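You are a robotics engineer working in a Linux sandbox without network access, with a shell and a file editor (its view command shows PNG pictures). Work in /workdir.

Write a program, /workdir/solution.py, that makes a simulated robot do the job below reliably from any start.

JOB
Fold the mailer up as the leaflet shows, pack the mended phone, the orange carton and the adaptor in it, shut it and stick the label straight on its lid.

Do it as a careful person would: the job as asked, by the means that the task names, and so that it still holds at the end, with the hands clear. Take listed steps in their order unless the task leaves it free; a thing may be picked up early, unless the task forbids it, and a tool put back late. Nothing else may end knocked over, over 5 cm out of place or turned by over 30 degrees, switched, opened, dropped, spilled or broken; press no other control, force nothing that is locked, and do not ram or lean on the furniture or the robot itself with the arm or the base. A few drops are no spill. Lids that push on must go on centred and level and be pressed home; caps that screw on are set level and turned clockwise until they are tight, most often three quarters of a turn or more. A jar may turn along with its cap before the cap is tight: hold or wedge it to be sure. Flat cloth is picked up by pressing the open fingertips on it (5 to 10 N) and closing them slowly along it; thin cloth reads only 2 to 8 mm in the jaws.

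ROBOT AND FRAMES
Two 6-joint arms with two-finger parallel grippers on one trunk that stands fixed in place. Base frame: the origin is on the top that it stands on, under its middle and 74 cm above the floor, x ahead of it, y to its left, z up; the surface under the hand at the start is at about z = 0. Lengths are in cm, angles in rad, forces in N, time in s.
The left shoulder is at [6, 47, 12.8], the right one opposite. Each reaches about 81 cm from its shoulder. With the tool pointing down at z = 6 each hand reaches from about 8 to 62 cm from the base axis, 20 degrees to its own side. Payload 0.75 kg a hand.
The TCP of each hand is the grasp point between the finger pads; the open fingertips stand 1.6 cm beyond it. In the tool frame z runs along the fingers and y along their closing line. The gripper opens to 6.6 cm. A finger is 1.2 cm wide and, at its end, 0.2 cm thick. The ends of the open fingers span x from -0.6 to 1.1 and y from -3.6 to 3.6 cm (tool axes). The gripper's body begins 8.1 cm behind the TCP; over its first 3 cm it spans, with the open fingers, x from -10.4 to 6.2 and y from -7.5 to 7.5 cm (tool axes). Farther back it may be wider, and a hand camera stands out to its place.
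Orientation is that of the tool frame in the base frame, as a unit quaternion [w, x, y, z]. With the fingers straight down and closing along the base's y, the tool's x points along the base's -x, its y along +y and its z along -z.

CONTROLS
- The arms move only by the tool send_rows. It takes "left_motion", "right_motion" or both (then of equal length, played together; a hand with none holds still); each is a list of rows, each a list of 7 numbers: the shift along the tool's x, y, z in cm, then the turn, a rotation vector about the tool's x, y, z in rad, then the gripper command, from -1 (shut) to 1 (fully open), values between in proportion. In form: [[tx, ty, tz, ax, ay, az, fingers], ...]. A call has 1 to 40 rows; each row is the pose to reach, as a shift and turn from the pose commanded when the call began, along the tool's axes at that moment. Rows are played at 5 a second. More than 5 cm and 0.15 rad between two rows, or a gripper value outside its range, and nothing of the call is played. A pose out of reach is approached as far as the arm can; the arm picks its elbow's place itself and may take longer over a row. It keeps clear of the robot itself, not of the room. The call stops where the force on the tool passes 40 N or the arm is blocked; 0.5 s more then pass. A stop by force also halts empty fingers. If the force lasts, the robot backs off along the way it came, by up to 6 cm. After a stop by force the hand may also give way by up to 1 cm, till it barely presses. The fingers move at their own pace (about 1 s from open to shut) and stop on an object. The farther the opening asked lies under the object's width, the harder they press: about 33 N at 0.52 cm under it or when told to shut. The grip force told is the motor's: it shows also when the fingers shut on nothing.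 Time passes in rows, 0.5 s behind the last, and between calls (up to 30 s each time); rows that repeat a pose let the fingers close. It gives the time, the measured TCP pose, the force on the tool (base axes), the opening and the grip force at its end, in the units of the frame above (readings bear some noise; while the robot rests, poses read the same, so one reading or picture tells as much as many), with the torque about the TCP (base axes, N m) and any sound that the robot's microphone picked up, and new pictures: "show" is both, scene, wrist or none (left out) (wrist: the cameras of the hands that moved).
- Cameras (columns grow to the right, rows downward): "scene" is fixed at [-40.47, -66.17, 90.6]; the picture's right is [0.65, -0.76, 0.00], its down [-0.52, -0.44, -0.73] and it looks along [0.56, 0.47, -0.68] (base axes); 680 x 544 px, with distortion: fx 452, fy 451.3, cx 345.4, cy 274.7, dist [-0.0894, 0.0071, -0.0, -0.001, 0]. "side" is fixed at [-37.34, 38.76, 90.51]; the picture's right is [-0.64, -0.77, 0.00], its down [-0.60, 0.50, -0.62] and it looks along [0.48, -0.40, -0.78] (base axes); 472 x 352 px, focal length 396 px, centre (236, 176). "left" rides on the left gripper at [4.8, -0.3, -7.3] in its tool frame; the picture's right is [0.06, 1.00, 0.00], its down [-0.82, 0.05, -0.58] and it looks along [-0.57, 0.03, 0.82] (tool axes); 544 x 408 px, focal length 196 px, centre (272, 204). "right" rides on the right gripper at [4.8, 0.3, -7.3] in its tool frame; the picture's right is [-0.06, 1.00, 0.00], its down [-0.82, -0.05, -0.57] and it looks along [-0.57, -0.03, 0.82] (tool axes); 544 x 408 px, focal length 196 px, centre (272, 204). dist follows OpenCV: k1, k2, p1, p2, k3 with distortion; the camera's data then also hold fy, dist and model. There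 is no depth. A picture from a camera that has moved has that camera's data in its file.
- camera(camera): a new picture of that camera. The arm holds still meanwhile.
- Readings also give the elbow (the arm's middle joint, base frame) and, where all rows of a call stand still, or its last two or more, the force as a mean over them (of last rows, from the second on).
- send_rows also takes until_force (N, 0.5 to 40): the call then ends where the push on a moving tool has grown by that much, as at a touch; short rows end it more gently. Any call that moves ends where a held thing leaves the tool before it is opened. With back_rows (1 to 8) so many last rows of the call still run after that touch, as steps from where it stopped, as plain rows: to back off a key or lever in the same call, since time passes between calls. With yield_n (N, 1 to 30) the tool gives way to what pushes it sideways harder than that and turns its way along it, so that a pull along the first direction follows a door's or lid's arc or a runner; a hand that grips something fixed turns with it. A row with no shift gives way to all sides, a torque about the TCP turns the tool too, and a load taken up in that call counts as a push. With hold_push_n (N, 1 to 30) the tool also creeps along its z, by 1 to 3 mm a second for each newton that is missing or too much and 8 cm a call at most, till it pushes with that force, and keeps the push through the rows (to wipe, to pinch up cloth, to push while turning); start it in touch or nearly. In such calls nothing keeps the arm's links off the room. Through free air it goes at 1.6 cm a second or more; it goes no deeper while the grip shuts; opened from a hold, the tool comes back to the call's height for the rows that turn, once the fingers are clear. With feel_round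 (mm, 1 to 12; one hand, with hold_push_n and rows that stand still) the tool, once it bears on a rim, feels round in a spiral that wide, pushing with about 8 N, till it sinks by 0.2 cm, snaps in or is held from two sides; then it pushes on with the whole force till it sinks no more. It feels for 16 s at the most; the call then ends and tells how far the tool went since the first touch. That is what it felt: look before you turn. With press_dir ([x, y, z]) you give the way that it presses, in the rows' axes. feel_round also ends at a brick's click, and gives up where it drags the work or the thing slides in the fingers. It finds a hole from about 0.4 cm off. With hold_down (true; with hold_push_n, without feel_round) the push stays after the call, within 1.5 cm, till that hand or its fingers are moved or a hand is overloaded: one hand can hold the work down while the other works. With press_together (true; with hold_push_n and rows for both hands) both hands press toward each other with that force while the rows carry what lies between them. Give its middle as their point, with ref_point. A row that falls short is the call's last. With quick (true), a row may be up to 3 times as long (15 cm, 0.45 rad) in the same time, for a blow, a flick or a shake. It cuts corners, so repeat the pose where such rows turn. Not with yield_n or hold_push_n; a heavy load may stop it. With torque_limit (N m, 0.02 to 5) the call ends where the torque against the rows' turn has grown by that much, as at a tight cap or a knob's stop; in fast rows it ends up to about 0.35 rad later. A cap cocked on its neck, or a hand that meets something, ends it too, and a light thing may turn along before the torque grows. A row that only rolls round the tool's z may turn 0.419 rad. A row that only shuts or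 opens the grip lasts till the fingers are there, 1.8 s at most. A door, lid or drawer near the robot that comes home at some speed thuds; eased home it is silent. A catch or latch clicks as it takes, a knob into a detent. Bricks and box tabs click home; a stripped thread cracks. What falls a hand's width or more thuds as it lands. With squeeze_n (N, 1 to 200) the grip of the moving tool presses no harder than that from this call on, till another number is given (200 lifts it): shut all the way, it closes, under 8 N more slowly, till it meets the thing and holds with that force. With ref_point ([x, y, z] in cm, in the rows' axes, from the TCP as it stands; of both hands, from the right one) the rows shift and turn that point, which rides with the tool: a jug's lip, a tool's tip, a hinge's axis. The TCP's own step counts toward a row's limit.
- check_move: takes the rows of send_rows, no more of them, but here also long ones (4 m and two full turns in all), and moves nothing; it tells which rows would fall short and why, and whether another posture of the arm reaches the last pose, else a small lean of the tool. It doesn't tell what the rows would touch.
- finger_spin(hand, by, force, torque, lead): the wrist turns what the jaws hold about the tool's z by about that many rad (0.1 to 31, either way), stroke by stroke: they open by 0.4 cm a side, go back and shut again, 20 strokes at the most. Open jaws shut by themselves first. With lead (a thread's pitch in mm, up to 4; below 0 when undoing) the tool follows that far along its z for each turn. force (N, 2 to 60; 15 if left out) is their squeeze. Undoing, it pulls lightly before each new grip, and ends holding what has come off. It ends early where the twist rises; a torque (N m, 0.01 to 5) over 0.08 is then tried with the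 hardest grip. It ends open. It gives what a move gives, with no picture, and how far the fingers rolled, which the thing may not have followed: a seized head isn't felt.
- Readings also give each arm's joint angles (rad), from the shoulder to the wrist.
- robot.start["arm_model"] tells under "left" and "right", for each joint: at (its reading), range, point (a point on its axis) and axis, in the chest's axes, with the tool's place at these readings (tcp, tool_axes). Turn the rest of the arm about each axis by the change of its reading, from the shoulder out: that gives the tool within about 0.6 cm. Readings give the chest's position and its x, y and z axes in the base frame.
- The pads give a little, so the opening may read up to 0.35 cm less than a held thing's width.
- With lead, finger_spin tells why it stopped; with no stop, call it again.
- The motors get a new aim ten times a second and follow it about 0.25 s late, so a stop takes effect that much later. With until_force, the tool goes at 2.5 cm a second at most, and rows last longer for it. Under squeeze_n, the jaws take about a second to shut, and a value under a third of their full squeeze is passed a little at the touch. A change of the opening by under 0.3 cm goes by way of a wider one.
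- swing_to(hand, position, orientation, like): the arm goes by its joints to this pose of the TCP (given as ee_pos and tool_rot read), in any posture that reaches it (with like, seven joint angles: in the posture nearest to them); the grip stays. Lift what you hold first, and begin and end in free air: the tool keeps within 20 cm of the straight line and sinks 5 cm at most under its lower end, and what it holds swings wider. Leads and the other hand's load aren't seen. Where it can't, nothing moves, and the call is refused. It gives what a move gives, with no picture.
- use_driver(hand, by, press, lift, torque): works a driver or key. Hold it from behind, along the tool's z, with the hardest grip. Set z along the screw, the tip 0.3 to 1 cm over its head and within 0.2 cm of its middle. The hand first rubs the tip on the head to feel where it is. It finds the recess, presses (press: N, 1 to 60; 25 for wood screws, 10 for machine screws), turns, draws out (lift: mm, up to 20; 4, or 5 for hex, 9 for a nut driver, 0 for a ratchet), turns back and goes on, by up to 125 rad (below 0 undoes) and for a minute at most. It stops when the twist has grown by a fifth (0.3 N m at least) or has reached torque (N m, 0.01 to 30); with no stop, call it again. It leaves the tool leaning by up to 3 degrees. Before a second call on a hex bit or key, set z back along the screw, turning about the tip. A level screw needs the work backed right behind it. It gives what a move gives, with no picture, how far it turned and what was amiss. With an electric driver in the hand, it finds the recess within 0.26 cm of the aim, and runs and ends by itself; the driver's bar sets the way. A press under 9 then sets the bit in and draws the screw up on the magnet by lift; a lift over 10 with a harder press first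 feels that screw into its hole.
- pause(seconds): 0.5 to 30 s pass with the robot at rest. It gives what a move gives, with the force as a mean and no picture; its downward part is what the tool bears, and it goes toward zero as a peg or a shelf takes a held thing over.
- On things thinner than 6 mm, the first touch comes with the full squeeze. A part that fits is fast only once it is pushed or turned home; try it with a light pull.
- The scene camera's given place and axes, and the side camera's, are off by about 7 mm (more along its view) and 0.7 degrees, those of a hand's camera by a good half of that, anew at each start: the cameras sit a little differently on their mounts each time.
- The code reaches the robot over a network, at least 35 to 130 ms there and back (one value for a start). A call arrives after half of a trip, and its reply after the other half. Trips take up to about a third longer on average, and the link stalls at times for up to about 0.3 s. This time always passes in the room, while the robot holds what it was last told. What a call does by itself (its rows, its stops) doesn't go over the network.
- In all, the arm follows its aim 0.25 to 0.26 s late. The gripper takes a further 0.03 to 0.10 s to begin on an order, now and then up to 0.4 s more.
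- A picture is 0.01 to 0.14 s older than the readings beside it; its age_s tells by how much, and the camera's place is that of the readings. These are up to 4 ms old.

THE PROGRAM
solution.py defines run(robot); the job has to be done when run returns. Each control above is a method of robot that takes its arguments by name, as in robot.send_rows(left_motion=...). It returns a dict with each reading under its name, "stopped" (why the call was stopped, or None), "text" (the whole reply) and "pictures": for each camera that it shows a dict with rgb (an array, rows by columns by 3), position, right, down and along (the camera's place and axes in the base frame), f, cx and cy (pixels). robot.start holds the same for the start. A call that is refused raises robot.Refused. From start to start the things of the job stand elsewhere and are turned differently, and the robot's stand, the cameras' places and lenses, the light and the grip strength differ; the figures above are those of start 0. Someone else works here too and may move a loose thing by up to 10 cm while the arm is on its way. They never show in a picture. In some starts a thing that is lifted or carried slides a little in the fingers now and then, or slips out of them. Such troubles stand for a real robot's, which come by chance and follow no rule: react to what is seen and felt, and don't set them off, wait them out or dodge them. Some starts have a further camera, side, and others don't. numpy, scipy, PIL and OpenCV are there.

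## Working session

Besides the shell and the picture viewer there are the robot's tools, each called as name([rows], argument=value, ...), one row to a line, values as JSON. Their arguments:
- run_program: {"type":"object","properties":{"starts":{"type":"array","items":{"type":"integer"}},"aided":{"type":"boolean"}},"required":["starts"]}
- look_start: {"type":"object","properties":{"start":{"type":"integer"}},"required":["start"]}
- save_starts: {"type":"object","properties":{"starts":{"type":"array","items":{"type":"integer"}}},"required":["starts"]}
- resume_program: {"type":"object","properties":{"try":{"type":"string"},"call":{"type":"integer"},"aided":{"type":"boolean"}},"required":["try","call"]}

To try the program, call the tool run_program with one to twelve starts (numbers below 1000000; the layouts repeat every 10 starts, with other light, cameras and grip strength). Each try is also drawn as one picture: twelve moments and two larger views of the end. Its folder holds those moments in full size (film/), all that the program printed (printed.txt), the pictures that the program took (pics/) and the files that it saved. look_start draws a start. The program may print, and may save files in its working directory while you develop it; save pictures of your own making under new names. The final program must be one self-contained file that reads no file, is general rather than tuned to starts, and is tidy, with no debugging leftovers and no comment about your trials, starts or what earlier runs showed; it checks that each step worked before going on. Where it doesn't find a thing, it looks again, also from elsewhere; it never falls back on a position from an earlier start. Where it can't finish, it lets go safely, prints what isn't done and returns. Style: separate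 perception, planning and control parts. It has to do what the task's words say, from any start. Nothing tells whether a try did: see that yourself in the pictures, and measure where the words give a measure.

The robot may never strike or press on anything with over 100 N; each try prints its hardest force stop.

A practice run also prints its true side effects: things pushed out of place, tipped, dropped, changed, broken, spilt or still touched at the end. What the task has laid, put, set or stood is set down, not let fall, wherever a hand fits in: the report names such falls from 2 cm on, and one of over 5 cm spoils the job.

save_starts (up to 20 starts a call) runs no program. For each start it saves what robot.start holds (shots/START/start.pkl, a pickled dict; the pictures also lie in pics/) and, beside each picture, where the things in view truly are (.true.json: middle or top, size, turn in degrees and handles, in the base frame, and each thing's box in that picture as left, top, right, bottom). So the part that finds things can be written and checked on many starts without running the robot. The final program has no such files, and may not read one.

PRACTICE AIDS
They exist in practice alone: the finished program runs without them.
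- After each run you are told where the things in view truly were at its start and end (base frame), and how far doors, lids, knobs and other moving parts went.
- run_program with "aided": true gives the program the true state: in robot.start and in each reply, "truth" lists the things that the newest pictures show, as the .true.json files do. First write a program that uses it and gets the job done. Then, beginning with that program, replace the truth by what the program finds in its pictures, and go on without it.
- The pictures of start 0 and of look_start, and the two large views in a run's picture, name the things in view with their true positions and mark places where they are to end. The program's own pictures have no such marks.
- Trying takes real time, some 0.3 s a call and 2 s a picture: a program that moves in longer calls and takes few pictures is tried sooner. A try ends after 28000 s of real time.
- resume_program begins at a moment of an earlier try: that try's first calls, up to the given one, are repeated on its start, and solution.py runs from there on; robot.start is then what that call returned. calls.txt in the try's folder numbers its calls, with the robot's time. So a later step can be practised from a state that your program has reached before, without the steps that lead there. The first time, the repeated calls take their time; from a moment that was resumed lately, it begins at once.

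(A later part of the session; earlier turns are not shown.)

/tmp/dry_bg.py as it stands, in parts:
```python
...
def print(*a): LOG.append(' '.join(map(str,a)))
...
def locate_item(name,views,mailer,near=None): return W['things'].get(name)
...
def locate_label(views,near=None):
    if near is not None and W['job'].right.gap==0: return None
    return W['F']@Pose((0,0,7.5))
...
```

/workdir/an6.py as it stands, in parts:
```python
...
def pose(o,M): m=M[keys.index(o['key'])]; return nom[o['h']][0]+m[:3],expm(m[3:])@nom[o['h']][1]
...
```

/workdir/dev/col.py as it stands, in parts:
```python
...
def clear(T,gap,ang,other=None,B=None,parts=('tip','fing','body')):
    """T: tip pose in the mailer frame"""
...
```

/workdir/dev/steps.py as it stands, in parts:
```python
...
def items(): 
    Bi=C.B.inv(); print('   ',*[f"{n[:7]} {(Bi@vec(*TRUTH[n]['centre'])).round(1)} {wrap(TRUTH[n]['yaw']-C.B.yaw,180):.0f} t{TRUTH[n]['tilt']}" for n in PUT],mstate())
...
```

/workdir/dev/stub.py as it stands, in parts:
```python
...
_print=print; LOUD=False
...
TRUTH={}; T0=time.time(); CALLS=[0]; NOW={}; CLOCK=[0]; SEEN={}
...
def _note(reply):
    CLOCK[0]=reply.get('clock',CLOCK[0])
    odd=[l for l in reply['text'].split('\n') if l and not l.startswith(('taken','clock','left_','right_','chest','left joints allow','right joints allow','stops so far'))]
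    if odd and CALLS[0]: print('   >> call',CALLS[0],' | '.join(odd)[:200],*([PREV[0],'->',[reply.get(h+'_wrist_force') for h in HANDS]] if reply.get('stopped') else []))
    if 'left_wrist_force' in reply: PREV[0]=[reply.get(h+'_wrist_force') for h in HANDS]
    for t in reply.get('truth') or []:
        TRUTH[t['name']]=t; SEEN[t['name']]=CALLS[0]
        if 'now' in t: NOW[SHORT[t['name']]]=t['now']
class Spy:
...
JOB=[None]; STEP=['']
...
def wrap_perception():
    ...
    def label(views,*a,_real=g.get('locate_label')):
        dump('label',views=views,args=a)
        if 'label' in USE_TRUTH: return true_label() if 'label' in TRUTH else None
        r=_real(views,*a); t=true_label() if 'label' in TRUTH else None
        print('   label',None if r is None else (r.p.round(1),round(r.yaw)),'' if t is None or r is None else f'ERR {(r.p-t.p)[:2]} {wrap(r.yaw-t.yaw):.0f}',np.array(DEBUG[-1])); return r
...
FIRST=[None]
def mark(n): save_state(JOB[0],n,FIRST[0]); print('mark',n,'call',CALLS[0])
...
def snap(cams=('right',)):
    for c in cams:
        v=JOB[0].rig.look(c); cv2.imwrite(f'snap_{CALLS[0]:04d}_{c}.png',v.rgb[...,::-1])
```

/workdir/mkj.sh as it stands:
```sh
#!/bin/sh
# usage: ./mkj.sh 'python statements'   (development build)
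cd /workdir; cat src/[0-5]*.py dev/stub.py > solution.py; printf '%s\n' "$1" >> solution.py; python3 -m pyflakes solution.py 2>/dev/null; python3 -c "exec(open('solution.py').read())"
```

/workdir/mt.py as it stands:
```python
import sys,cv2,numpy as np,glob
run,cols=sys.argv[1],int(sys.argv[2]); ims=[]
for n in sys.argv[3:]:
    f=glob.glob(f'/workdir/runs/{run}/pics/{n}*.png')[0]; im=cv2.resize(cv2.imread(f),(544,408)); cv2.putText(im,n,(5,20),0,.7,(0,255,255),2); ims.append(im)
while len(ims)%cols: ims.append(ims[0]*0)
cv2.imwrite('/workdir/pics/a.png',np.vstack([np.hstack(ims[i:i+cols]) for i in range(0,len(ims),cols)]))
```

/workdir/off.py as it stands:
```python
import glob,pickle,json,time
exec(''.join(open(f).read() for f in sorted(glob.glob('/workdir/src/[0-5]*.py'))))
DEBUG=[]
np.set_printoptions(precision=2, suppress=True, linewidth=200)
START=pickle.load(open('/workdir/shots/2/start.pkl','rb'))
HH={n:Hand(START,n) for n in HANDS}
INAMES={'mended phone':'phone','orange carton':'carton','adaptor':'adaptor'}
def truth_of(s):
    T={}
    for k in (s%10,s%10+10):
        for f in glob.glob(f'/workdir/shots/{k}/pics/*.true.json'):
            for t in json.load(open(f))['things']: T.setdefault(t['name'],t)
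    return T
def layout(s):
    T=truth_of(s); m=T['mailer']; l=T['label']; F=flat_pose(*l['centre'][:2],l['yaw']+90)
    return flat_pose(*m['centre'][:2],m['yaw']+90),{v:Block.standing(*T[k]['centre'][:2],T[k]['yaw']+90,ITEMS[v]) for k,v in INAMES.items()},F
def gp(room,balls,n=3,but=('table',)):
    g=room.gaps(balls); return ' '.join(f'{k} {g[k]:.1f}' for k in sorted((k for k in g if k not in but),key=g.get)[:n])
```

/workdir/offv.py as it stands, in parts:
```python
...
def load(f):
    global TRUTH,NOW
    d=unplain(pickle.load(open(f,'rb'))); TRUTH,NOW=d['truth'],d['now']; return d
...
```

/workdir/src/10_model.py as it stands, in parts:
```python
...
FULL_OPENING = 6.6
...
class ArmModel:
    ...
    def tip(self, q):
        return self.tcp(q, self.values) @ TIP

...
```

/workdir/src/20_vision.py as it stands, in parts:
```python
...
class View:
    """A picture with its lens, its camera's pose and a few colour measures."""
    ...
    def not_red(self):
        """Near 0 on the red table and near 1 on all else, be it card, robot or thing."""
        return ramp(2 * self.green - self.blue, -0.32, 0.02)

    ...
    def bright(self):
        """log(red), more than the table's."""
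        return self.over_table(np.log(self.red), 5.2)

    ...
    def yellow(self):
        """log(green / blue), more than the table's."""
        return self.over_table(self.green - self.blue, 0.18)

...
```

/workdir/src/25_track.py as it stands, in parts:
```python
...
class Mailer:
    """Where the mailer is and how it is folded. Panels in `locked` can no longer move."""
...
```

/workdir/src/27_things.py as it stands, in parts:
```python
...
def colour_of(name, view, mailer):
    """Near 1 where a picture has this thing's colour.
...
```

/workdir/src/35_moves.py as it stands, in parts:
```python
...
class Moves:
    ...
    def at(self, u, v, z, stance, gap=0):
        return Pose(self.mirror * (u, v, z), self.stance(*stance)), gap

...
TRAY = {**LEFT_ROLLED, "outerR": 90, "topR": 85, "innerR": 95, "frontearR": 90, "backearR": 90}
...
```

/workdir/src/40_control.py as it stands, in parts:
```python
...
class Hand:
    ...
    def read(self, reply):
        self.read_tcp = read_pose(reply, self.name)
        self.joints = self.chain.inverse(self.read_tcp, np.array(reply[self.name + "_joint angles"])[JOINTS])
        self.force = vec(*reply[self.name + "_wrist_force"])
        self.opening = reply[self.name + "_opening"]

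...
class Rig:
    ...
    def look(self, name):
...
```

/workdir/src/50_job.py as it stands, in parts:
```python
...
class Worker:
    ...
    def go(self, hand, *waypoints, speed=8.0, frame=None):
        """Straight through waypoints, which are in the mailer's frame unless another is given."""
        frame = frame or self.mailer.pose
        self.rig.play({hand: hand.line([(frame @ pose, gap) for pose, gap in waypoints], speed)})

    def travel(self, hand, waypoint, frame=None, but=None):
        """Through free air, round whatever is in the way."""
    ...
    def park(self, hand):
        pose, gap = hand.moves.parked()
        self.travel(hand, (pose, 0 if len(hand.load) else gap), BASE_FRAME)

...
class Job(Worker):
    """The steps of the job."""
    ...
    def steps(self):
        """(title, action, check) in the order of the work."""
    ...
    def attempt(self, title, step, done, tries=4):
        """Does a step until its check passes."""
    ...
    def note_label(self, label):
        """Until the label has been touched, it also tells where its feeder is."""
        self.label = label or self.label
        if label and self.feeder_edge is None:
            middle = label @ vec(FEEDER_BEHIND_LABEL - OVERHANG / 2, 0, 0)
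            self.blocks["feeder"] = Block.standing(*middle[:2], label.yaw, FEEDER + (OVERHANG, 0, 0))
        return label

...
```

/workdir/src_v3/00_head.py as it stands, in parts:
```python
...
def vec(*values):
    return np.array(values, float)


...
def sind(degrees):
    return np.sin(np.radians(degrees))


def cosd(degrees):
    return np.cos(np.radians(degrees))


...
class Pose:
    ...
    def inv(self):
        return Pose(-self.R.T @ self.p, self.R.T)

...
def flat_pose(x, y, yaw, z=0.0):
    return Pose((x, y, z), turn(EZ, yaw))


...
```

View /workdir/pics/a.png

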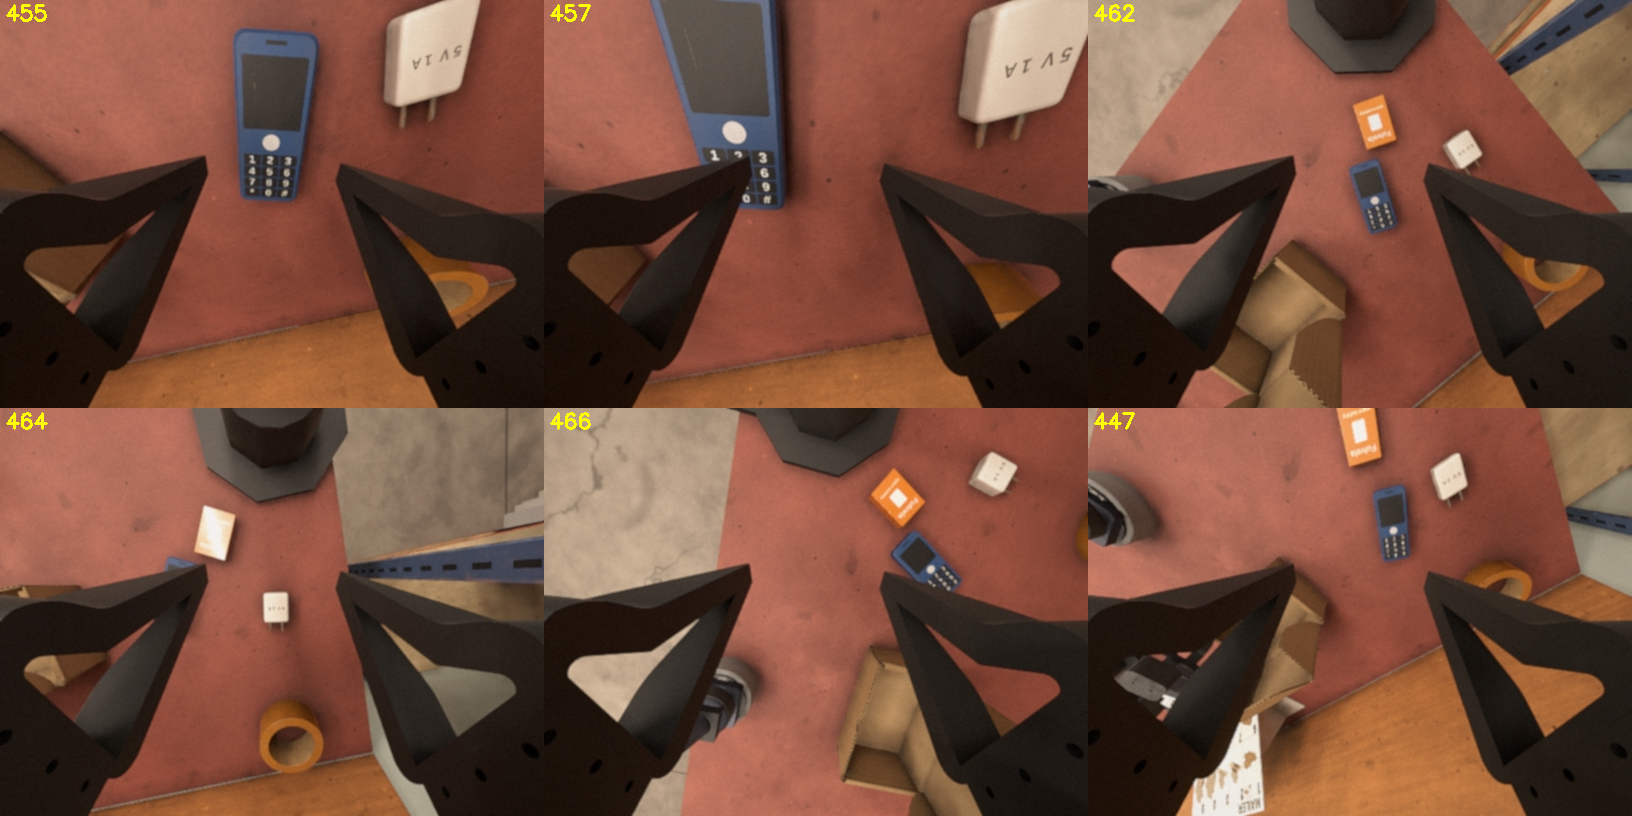

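```bash
cd /workdir && cat > rv.py <<'EOF'
exec(open('/workdir/off.py').read())
def rview(run,n):
    f=glob.glob(f'/workdir/runs/{run}/pics/{n}_*.png')[0]; d=json.load(open(f[:-3]+'json')); d['rgb']=cv2.imread(f)[...,::-1].copy()
    return View(d,f.split('_')[-1][:-4])
EOF
cat > /tmp/q1.py <<'EOF'
exec(open('/workdir/rv.py').read())
m=Mailer(); m.pose=flat_pose(28.2,2.2,-1); m.angles=dict(TRAY,wingL=95,wingR=95,tuck=55)
R='130_start307'; V={n:rview(R,n) for n in (455,457,460,461,462,464,466,447,'009') if glob.glob(f'/workdir/runs/{R}/pics/{n}_*.png')}
print({n:v.name for n,v in V.items()})
for ns in ([462],[447],[460,461,462],[460,461,462,464],[460,461,462,464,466]):
    ns=[n for n in ns if n in V]; DEBUG.clear(); r=locate_item('phone',[V[n] for n in ns],m); print(ns,r and (r.pose.p,r.pose.yaw),DEBUG)
ims=[]
for n in (462,447,457):
    v=V[n]; ims.append(np.vstack([cv2.resize(np.uint8(255*np.clip(x,0,1)),(544,408)) for x in (colour_of('phone',v,m),v.not_red*~v.card,0.5-v.yellow/2)]))
cv2.imwrite('/workdir/pics/a.png',np.hstack(ims))
v=V[462]
for nm,(x,y) in dict(frame=(270,200),frame2=(280,164),screen=(280,182),keys=(290,215),table=(230,150)).items(): print(nm,v.rgb[y,x],v.yellow[y,x],v.not_red[y,x],v.bright[y,x])
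EOF
python3 /tmp/q1.py
```

```text
{455: 'left', 457: 'left', 460: 'side', 462: 'left', 464: 'left', 466: 'left', 447: 'left'}
[462] None [(0.8706119060516357, 0.5), (0.8706119060516357, 0.5)]
[447] (array([31.38, 31.94,  0.8 ]), np.float64(150.62134121265254)) [(0.8814284801483154, 0.6607142857142857)]
[460, 462] None [(1.5831429958343506, 0.5), (0.8706119060516357, 0.5)]
[460, 462, 464] (array([26.84, 27.65,  0.8 ]), np.float64(151.3693768003137)) [(1.702193021774292, 0.7321428571428571)]
[460, 462, 464, 466] (array([26.36, 27.95,  0.8 ]), np.float64(152.24672293977545)) [(2.306225299835205, 0.8035714285714286)]
frame [104  78  88] -0.31818748 0.0 -0.31340313
frame2 [ 76  90 114] -0.45163313 0.66533375 -0.6157174
screen [66 58 53] -0.121193595 0.87312347 -0.7584448
keys [140 131 126] -0.17539191 0.85831267 -0.13774443
table [156  95  77] -0.017193645 0.083326414 0.08358812
```

View /workdir/pics/a.png

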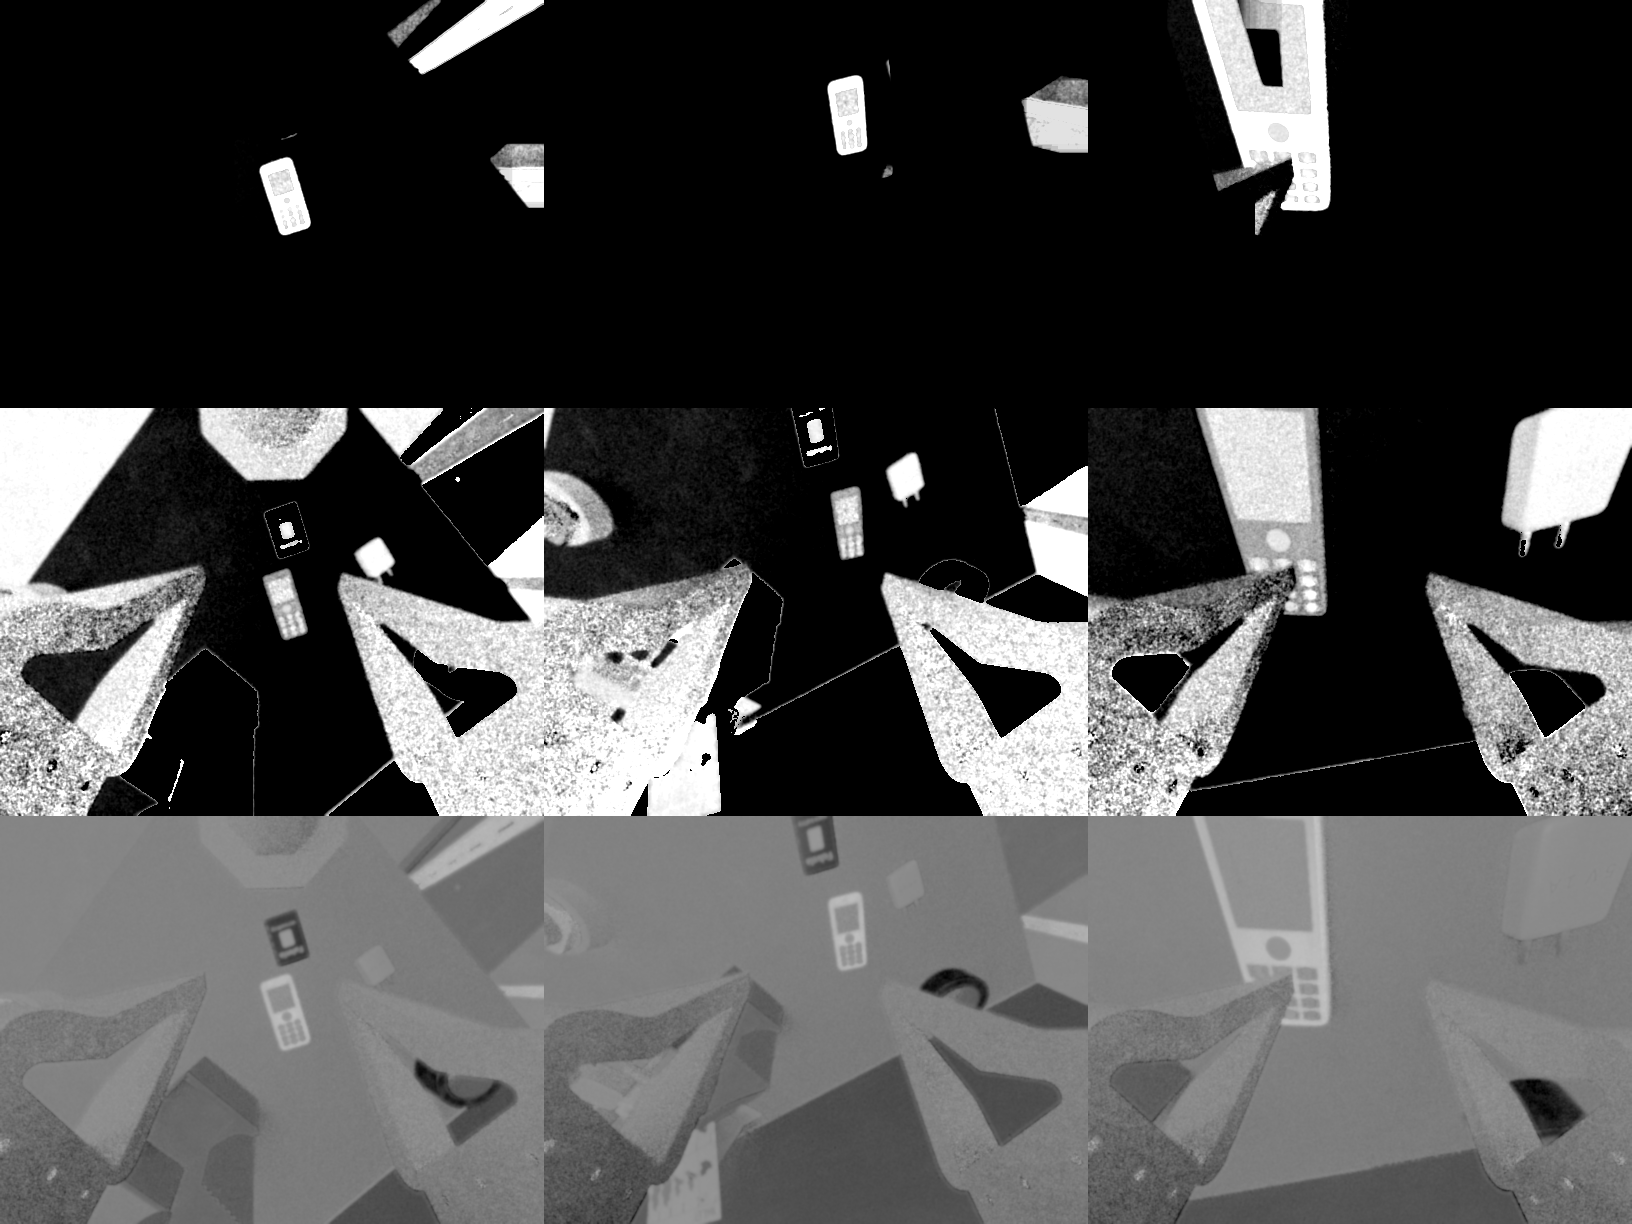

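```bash
cd /workdir && ls runs/130_start302/pics | grep "right.png" | tr '\n' ' ' | tail -c 400; echo; cut -c1-60 runs/130_start302/calls.txt | sed -n '500,530p' | tr '\n' ';'; ls runs/130_start302/film
```

```text
ght.png 372_right.png 383_right.png 396_right.png 415_right.png 421_right.png 429_right.png 436_right.png 441_right.png 458_right.png 467_right.png 488_right.png 497_right.png 510_right.png 519_right.png 524_right.png 533_right.png 535_right.png 545_right.png 555_right.png 557_right.png 561_right.png 571_right.png 573_right.png 577_right.png 587_right.png 589_right.png 593_right.png 603_right.png 
500 675.1 s camera;501 675.2 s camera;502 675.3 s camera;503 675.3 s camera;504 679.1 s send_rows;505 679.1 s camera;506 681.5 s send_rows;507 683.1 s send_rows;508 684.4 s send_rows;509 685.8 s send_rows;510 687.2 s send_rows;511 688.5 s send_rows;512 690.0 s send_rows;513 693.0 s send_rows;514 698.8 s send_rows;515 698.9 s camera;516 699.9 s send_rows;517 701.2 s send_rows;518 704.4 s send_rows;519 706.0 s send_rows;520 707.3 s send_rows;521 709.9 s send_rows;522 710.0 s camera;523 710.0 s camera;524 710.1 s camera;525 710.2 s camera;526 714.8 s send_rows;527 714.8 s camera;528 714.9 s camera;529 715.0 s camera;530 718.6 s send_rows;00_0s.png
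01_83s.png
02_177s.png
03_263s.png
04_349s.png
05_442s.png
06_535s.png
07_588s.png
08_647s.png
09_675s.png
10_731s.png
11_766s.png
```

```bash
cd /workdir && python3 mt.py 130_start302 3 524 535 545 555 557 561
```

```text
(no output)
```

View /workdir/pics/a.png

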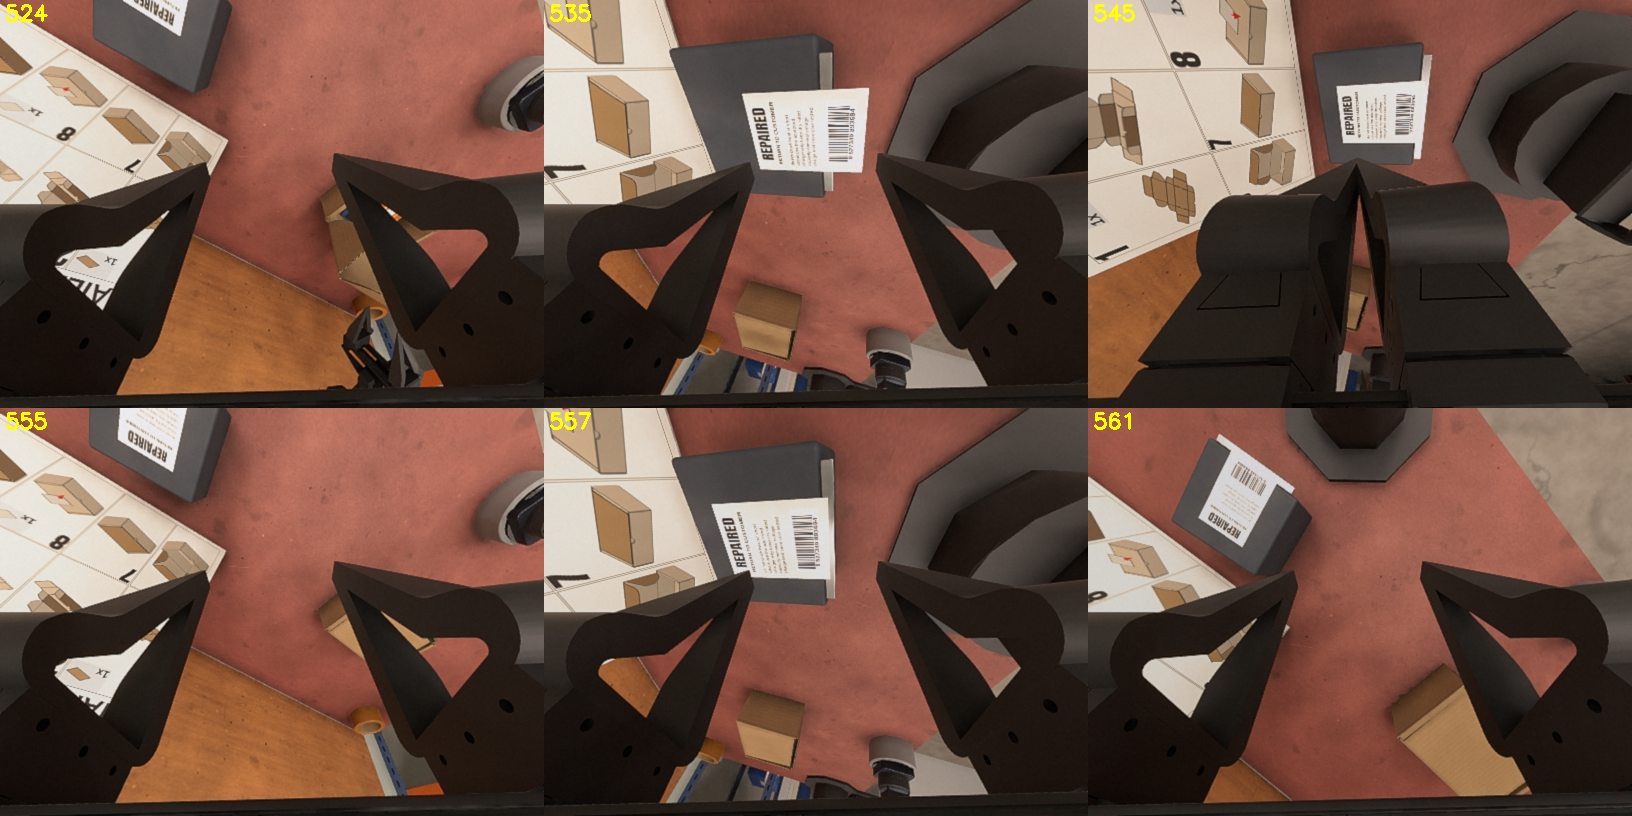

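```bash
cd /workdir; for d in runs/12[2-7]*; do grep -H -A6 "^## 22" $d/log.txt 2>/dev/null | grep -i "label \|take the" | cut -c1-150 | sed 's/runs.//;s/.log.txt//' ; done | tail -70
```

```text
127_start211:## 22 take the label c506 700s
127_start211-   label (array([ 26.2, -48.6,   7.5]), -7) ERR [0.14 0.11] 1 [1.39 1.  ]
127_start211-   label None  [0.29 0.36]
127_start211-## 23 lay the label on the lid c518 724s
127_start212:## 22 take the label c505 689s
127_start212-   label (array([ 24.1, -46.4,   7.5]), 12) ERR [0.13 0.2 ] 0 [1.44 1.  ]
127_start212-   label None  [0.33 0.36]
127_start212-## 23 lay the label on the lid c517 713s
127_start212-## 24 stick the label down, stra c537 754s
127_start214:## 22 take the label c514 721s
127_start214-   label (array([ 29.7, -33.2,   7.5]), 0) ERR [0.27 0.27] -1 [1.4 1. ]
127_start214-   label None  [0.26 0.36]
127_start214-## 23 lay the label on the lid c526 744s
127_start214-## 24 stick the label down, stra c546 783s
127_start215:## 22 take the label c495 692s
127_start215-   label (array([ 27.6, -36. ,   7.5]), -8) ERR [0.66 0.3 ] 1 [1.13 1.  ]
127_start215-   label None  [0.24 0.36]
127_start215-## 23 lay the label on the lid c507 716s
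127_start215-## 24 stick the label down, stra c527 755s
127_start218:## 22 take the label c525 706s
127_start218-   label (array([ 24.1, -50.3,   7.5]), 13) ERR [0.26 0.12] 0 [1.29 1.  ]
127_start218-   label None  [0.29 0.36]
127_start218-## 23 lay the label on the lid c537 731s
127_start218-## 24 stick the label down, stra c557 772s
127_start220:## 22 take the label c493 678s
127_start220-   label (array([ 28.5, -42.7,   7.5]), -37) ERR [-0.73 -0.07] -0 [1.41 1.  ]
127_start220-   label None  [0.37 0.36]
127_start220-## 23 lay the label on the lid c505 701s
127_start220-## 24 stick the label down, stra c525 741s
127_start224:## 22 take the label c515 729s
127_start224-   label (array([ 29.7, -33.2,   7.5]), 0) ERR [0.29 0.32] 0 [1.35 1.  ]
127_start224-   label None  [0.27 0.36]
127_start224-## 23 lay the label on the lid c527 752s
127_start224-## 24 stick the label down, stra c547 791s
127_start226:## 22 take the label c559 825s
127_start226-   label (array([ 28. , -48.1,   7.5]), -34) ERR [0.29 0.13] -0 [1.4 1. ]
127_start226-   label None  [0.35 0.36]
127_start226-## 23 lay the label on the lid c571 850s
127_start226-## 24 stick the label down, stra c591 892s
127_start227:## 22 take the label c505 704s
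127_start227-   label (array([ 23.3, -40.3,   7.5]), 7) ERR [-0.79 -0.1 ] -1 [1.37 1.  ]
127_start227-   label None  [0.3  0.36]
127_start227-## 23 lay the label on the lid c517 727s
127_start227-## 24 stick the label down, stra c537 766s
127_start229:## 22 take the label c513 697s
127_start229-   label (array([ 26. , -40.1,   7.5]), 27) ERR [-0.27  0.1 ] -0 [1.36 1.  ]
127_start229-   label None  [0.33 0.36]
127_start229-## 23 lay the label on the lid c525 720s
127_start229-## 24 stick the label down, stra c545 760s
```

```bash
cd /workdir && cat > /tmp/e.py <<'EOF'
LOUD=False
def lab(job,t,pic=True):
    h=job.right
    if pic: snap(('right',))
    T=TRUTH['label']; F=job.label; c=F.inv()@vec(*T['centre']); tip=F.inv()@(h.tip@vec(0,0,0))
    f=min((F.inv()@(h.tip@vec(0,s*h.opening/2,0)) for s in(1,-1)),key=lambda p:p[0])
    _print(t,'finger',f.round(2),'label',(c-C0[0]).round(2),'size',T['size'],'tilt',T['tilt'],'z',T['foot_top_z'],'F',(F.R.T@h.force).round(0))
C0=[0]
def run(robot):
    wrap_perception(); _note(robot.start); job=Job(Spy(robot)); JOB[0]=job; FIRST[0]=robot.start
    job.attempt(*job.steps()[0]); job.park(job.right); mark(1); _print('call',CALLS[0])
    self=job; hand=job.right; at=partial(hand.moves.with_label,elevation=78)
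    self.travel(hand, at(-5.2, 5, gap=FULL_OPENING), self.label)
    self.note_label(locate_label([self.rig.look(hand.name)], self.label)); C0[0]=job.label.inv()@vec(*TRUTH['label']['centre']); _print(TRUTH['label'],C0)
    overhang=2.4
    self.go(hand, at(-5.3, 3, gap=FULL_OPENING), at(-5.1, -1.15, gap=FULL_OPENING), speed=4, frame=self.label); lab(job,'down')
    for angle in range(0, 76, 15):
        x, z = -4.1 + overhang * (1 - cosd(angle)), overhang * sind(angle) - 1.15
        self.go(hand, *[at(x, z, gap=FULL_OPENING)] * 3, speed=2, frame=self.label); lab(job,angle)
    self.go(hand, *[at(x, z, gap=gap) for gap in (3, 1, 0, 0, 0)], speed=2, frame=self.label); lab(job,'shut')
EOF
./mkj.sh "$(cat /tmp/e.py)"
```

```text
(no output)
```

run_program(starts=[302,212], aided=true)

```text
start 302: the program ran to its end; ended at 71 s after 57 calls; force stops 0; side effects: none; picture: runs/131_start302/film.png
truly, at the start (base frame, cm): mailer middle [19.9, -4.8, 0.2], turned -102.0 degrees; mended phone middle [6.2, 21.9, 0.8], turned -108.0 degrees; mailer inside top [20.3, -4.9, 0.3], turned -102.0 degrees; orange carton middle [6.2, 33.3, 0.8], turned -110.0 degrees; adaptor middle [27.7, 23.9, 1.1], turned -108.0 degrees; label middle [24.0, -46.6, 7.5], turned -78.0 degrees; mailer back wall middle [29.4, -6.9, 0.2], turned to -0.0 degrees (shut 90.0, open 0.0); mailer right back ear middle [26.6, -19.3, 0.2], turned to 0.0 degrees (shut 90.0, open 0.0); mailer lid middle [38.7, -8.9, 0.2], turned to -0.0 degrees (shut 90.0, open 0.0); mailer left inner wall middle [24.6, 16.3, 0.2], turned to 0.0 degrees (shut 90.0, open 0.0); mailer right outer wall middle [17.0, -18.4, 0.2], turned to 0.0 degrees (shut 90.0, open 0.0); mailer right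 lid wing middle [36.2, -20.5, 0.2], turned to 0.0 degrees (shut 90.0, open 0.0); mailer left wall top middle [23.7, 12.5, 0.2], turned to 0.0 degrees (shut 90.0, open 0.0); mailer left back ear middle [32.0, 5.6, 0.2], turned to 0.0 degrees (shut 90.0, open 0.0); mailer right wall top middle [16.1, -22.2, 0.2], turned to 0.0 degrees (shut 90.0, open 0.0); mailer left outer wall middle [22.9, 8.7, 0.2], turned to 0.0 degrees (shut 90.0, open 0.0)
truly, at the end (base frame, cm): mailer middle [19.9, -4.8, 0.2], turned -102.0 degrees; mended phone middle [6.2, 21.9, 0.8], turned -108.0 degrees; mailer inside top [20.3, -4.9, 0.3], turned -102.0 degrees; orange carton middle [6.2, 33.3, 0.8], turned -110.0 degrees; adaptor middle [27.7, 23.9, 1.1], turned -108.0 degrees; label middle [26.7, -45.9, 7.6], turned -78.0 degrees; label feeder middle [27.7, -45.8, 3.8], turned -78.0 degrees; mailer right inner wall middle [15.3, -25.9, 0.2], turned to 0.0 degrees (shut 90.0, open 0.0); mailer left inner wall middle [24.6, 16.3, 0.2], turned to 0.0 degrees (shut 90.0, open 0.0); mailer right wall top middle [16.1, -22.2, 0.2], turned to 0.0 degrees (shut 90.0, open 0.0); leaflet middle [49.4, -51.1, 13.3], turned -83.0 degrees; mailer left wall top middle [23.7, 12.5, 0.2], turned to 0.0 degrees (shut 90.0, open 0.0); mailer right back ear middle [26.6, -19.3, 0.2], turned to 0.0 degrees (shut 90.0, open 0.0); mailer left outer wall middle [22.9, 8.7, 0.2], turned to 0.0 degrees (shut 90.0, open 0.0); mailer right outer wall middle [17.0, -18.4, 0.2], turned to 0.0 degrees (shut 90.0, open 0.0); mailer left front ear middle [13.3, 9.7, 0.2], turned to -0.0 degrees (shut 90.0, open 0.0)
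truly, parts that move: mailer back wall turns from 90 (shut) to 0 (open) degrees: -0 at the start, -0 to -0 on the way, -0 at the end; mailer right back ear turns from 90 (shut) to 0 (open) degrees: 0 at the start, 0 to 0 on the way, 0 at the end; mailer lid turns from 90 (shut) to 0 (open) degrees: -0 at the start, -0 to -0 on the way, -0 at the end; mailer left inner wall turns from 90 (shut) to 0 (open) degrees: 0 at the start, 0 to 0 on the way, 0 at the end; mailer right outer wall turns from 90 (shut) to 0 (open) degrees: 0 at the start, 0 to 0 on the way, 0 at the end; mailer right lid wing turns from 90 (shut) to 0 (open) degrees: 0 at the start, 0 to 0 on the way, 0 at the end; mailer left wall top turns from 90 (shut) to 0 (open) degrees: 0 at the start, 0 to 0 on the way, 0 at the end; mailer left back ear turns from 90 (shut) to 0 (open) degrees: 0 at the start, 0 to 0 on the way, 0 at the end
mark 1 call 39
call 39
{'name': 'label', 'centre': [24.0, -46.6, 7.5], 'size': [6.0, 9.0, 0.0], 'yaw': -78.0, 'tilt': 0, 'foot_top_z': [7.4, 7.6]} [array([-0.26, -0.16, -0.  ])]
down finger [-5.04  0.01 -1.03] label [0. 0. 0.] size [6.0, 9.0, 0.0] tilt 0 z [7.4, 7.6] F [0. 1. 6.]
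0 finger [-4.39 -0.1  -1.16] label [0. 0. 0.] size [6.0, 9.0, 0.0] tilt 0 z [7.4, 7.6] F [-19.   2.   2.]
15 finger [-3.95 -0.08 -0.46] label [0.22 0.06 0.7 ] size [6.0, 9.0, 0.0] tilt 27 z [7.5, 8.9] F [ 0. -2. -6.]
30 finger [-3.76 -0.01  0.1 ] label [0.31 0.04 0.9 ] size [6.0, 9.0, 0.0] tilt 34 z [7.5, 9.3] F [-5. -0. -5.]
45 finger [-3.37 -0.05  0.64] label [ 0.51 -0.    1.3 ] size [6.0, 9.0, 0.0] tilt 17 z [7.5, 10.2] F [-4. -1. -5.]
60 finger [-2.84 -0.01  1.08] label [1.04 0.09 1.5 ] size [6.0, 9.0, 0.0] tilt 19 z [7.5, 10.5] F [-5.  1. -5.]
75 finger [-2.2  -0.02  1.27] label [1.75 0.05 1.5 ] size [6.0, 9.0, 0.0] tilt 19 z [7.5, 10.5] F [-6.  1. -3.]
shut finger [-2.25  0.08  1.26] label [2.79 0.14 0.1 ] size [6.0, 9.0, 0.0] tilt 2 z [7.5, 7.7] F [ 5. -3.  2.]

start 212: the program ran to its end; ended at 71 s after 57 calls; force stops 0; side effects: send label is still touched; picture: runs/131_start212/film.png
truly, at the start (base frame, cm): mailer middle [19.9, -4.8, 0.2], turned -102.0 degrees; mended phone middle [6.2, 21.9, 0.8], turned -108.0 degrees; mailer inside top [20.3, -4.9, 0.3], turned -102.0 degrees; orange carton middle [6.2, 33.3, 0.8], turned -110.0 degrees; adaptor middle [27.7, 23.9, 1.1], turned -108.0 degrees; label middle [24.0, -46.6, 7.5], turned -78.0 degrees; mailer left inner wall middle [24.6, 16.3, 0.2], turned to 0.0 degrees (shut 90.0, open 0.0); mailer back wall middle [29.4, -6.9, 0.2], turned to -0.0 degrees (shut 90.0, open 0.0); mailer left wall top middle [23.7, 12.5, 0.2], turned to 0.0 degrees (shut 90.0, open 0.0); mailer left back ear middle [32.0, 5.6, 0.2], turned to 0.0 degrees (shut 90.0, open 0.0); mailer left outer wall middle [22.9, 8.7, 0.2], turned to 0.0 degrees (shut 90.0, open 0.0); mailer right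 back ear middle [26.6, -19.3, 0.2], turned to 0.0 degrees (shut 90.0, open 0.0); mailer lid middle [38.7, -8.9, 0.2], turned to -0.0 degrees (shut 90.0, open 0.0); mailer right outer wall middle [17.0, -18.4, 0.2], turned to 0.0 degrees (shut 90.0, open 0.0); mailer right lid wing middle [36.2, -20.5, 0.2], turned to 0.0 degrees (shut 90.0, open 0.0); mailer left lid wing middle [41.3, 2.6, 0.2], turned to 0.0 degrees (shut 90.0, open 0.0)
truly, at the end (base frame, cm): mailer middle [19.9, -4.8, 0.2], turned -102.0 degrees; mended phone middle [6.2, 21.9, 0.8], turned -108.0 degrees; mailer inside top [20.3, -4.9, 0.3], turned -102.0 degrees; orange carton middle [6.2, 33.3, 0.8], turned -110.0 degrees; adaptor middle [27.7, 23.9, 1.1], turned -108.0 degrees; label middle [24.6, -46.4, 9.4], turned -78.0 degrees; label feeder middle [27.7, -45.8, 3.8], turned -78.0 degrees; mailer right inner wall middle [15.3, -25.9, 0.2], turned to 0.0 degrees (shut 90.0, open 0.0); mailer left inner wall middle [24.6, 16.3, 0.2], turned to 0.0 degrees (shut 90.0, open 0.0); mailer right wall top middle [16.1, -22.2, 0.2], turned to 0.0 degrees (shut 90.0, open 0.0); leaflet middle [49.4, -51.1, 13.3], turned -83.0 degrees; mailer left wall top middle [23.7, 12.5, 0.2], turned to 0.0 degrees (shut 90.0, open 0.0); mailer right back ear middle [26.6, -19.3, 0.2], turned to 0.0 degrees (shut 90.0, open 0.0); mailer left outer wall middle [22.9, 8.7, 0.2], turned to 0.0 degrees (shut 90.0, open 0.0); mailer right outer wall middle [17.0, -18.4, 0.2], turned to 0.0 degrees (shut 90.0, open 0.0); mailer left front ear middle [13.3, 9.7, 0.2], turned to -0.0 degrees (shut 90.0, open 0.0)
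truly, parts that move: mailer left inner wall turns from 90 (shut) to 0 (open) degrees: 0 at the start, 0 to 0 on the way, 0 at the end; mailer back wall turns from 90 (shut) to 0 (open) degrees: -0 at the start, -0 to -0 on the way, -0 at the end; mailer left wall top turns from 90 (shut) to 0 (open) degrees: 0 at the start, 0 to 0 on the way, 0 at the end; mailer left back ear turns from 90 (shut) to 0 (open) degrees: 0 at the start, 0 to 0 on the way, 0 at the end; mailer left outer wall turns from 90 (shut) to 0 (open) degrees: 0 at the start, 0 to 0 on the way, 0 at the end; mailer right back ear turns from 90 (shut) to 0 (open) degrees: 0 at the start, 0 to 0 on the way, 0 at the end; mailer lid turns from 90 (shut) to 0 (open) degrees: -0 at the start, -0 to -0 on the way, -0 at the end; mailer right outer wall turns from 90 (shut) to 0 (open) degrees: 0 at the start, 0 to 0 on the way, 0 at the end
mark 1 call 39
call 39
{'name': 'label', 'centre': [24.0, -46.6, 7.5], 'size': [6.0, 9.0, 0.0], 'yaw': -78.0, 'tilt': 0, 'foot_top_z': [7.4, 7.6]} [array([ 0.01, -0.14, -0.  ])]
down finger [-5.07 -0.03 -1.03] label [0. 0. 0.] size [6.0, 9.0, 0.0] tilt 0 z [7.4, 7.6] F [-0. -1.  7.]
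0 finger [-4.11 -0.08 -1.03] label [0.12 0.08 0.4 ] size [6.0, 9.0, 0.0] tilt 15 z [7.5, 8.3] F [-7.  1. -2.]
15 finger [-4.01 -0.01 -0.43] label [0.12 0.08 0.6 ] size [6.0, 9.0, 0.0] tilt 22 z [7.5, 8.7] F [ 1. -1. -8.]
30 finger [-3.75  0.01  0.11] label [0.22 0.06 1.  ] size [6.0, 9.0, 0.0] tilt 13 z [7.5, 9.5] F [-4.  2. -4.]
45 finger [-3.29  0.    0.63] label [0.41 0.02 1.2 ] size [6.0, 9.0, 0.0] tilt 8 z [7.5, 10.0] F [-4. -0. -7.]
60 finger [-2.83 -0.04  0.99] label [ 0.51 -0.01  1.7 ] size [6.0, 9.0, 0.0] tilt 24 z [7.5, 10.9] F [-5. -0. -5.]
75 finger [-2.28 -0.04  1.3 ] label [0.82 0.03 2.  ] size [6.0, 9.0, 0.0] tilt 30 z [7.5, 11.5] F [-7.  1. -4.]
shut finger [-2.25  0.11  1.27] label [0.63 0.07 1.9 ] size [6.0, 9.0, 0.0] tilt 16 z [7.5, 11.3] F [ 8. -1.  2.]
```

```bash
cd /workdir && cat > sn.py <<'EOF'
import sys,cv2,numpy as np,glob
rows=[]
for r in sys.argv[1:]:
    fs=sorted(glob.glob(f'/workdir/runs/{r}/snap_*'))
    rows+= [np.hstack([cv2.resize(cv2.imread(f)[20:260,130:410],None,fx=1.4,fy=1.4) for f in (fs+fs[-1:]*8)[k:k+4]]) for k in (0,4)]
cv2.imwrite('/workdir/pics/a.png',np.vstack(rows))
EOF
python3 sn.py 131_start302 131_start212
```

```text
(no output)
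```

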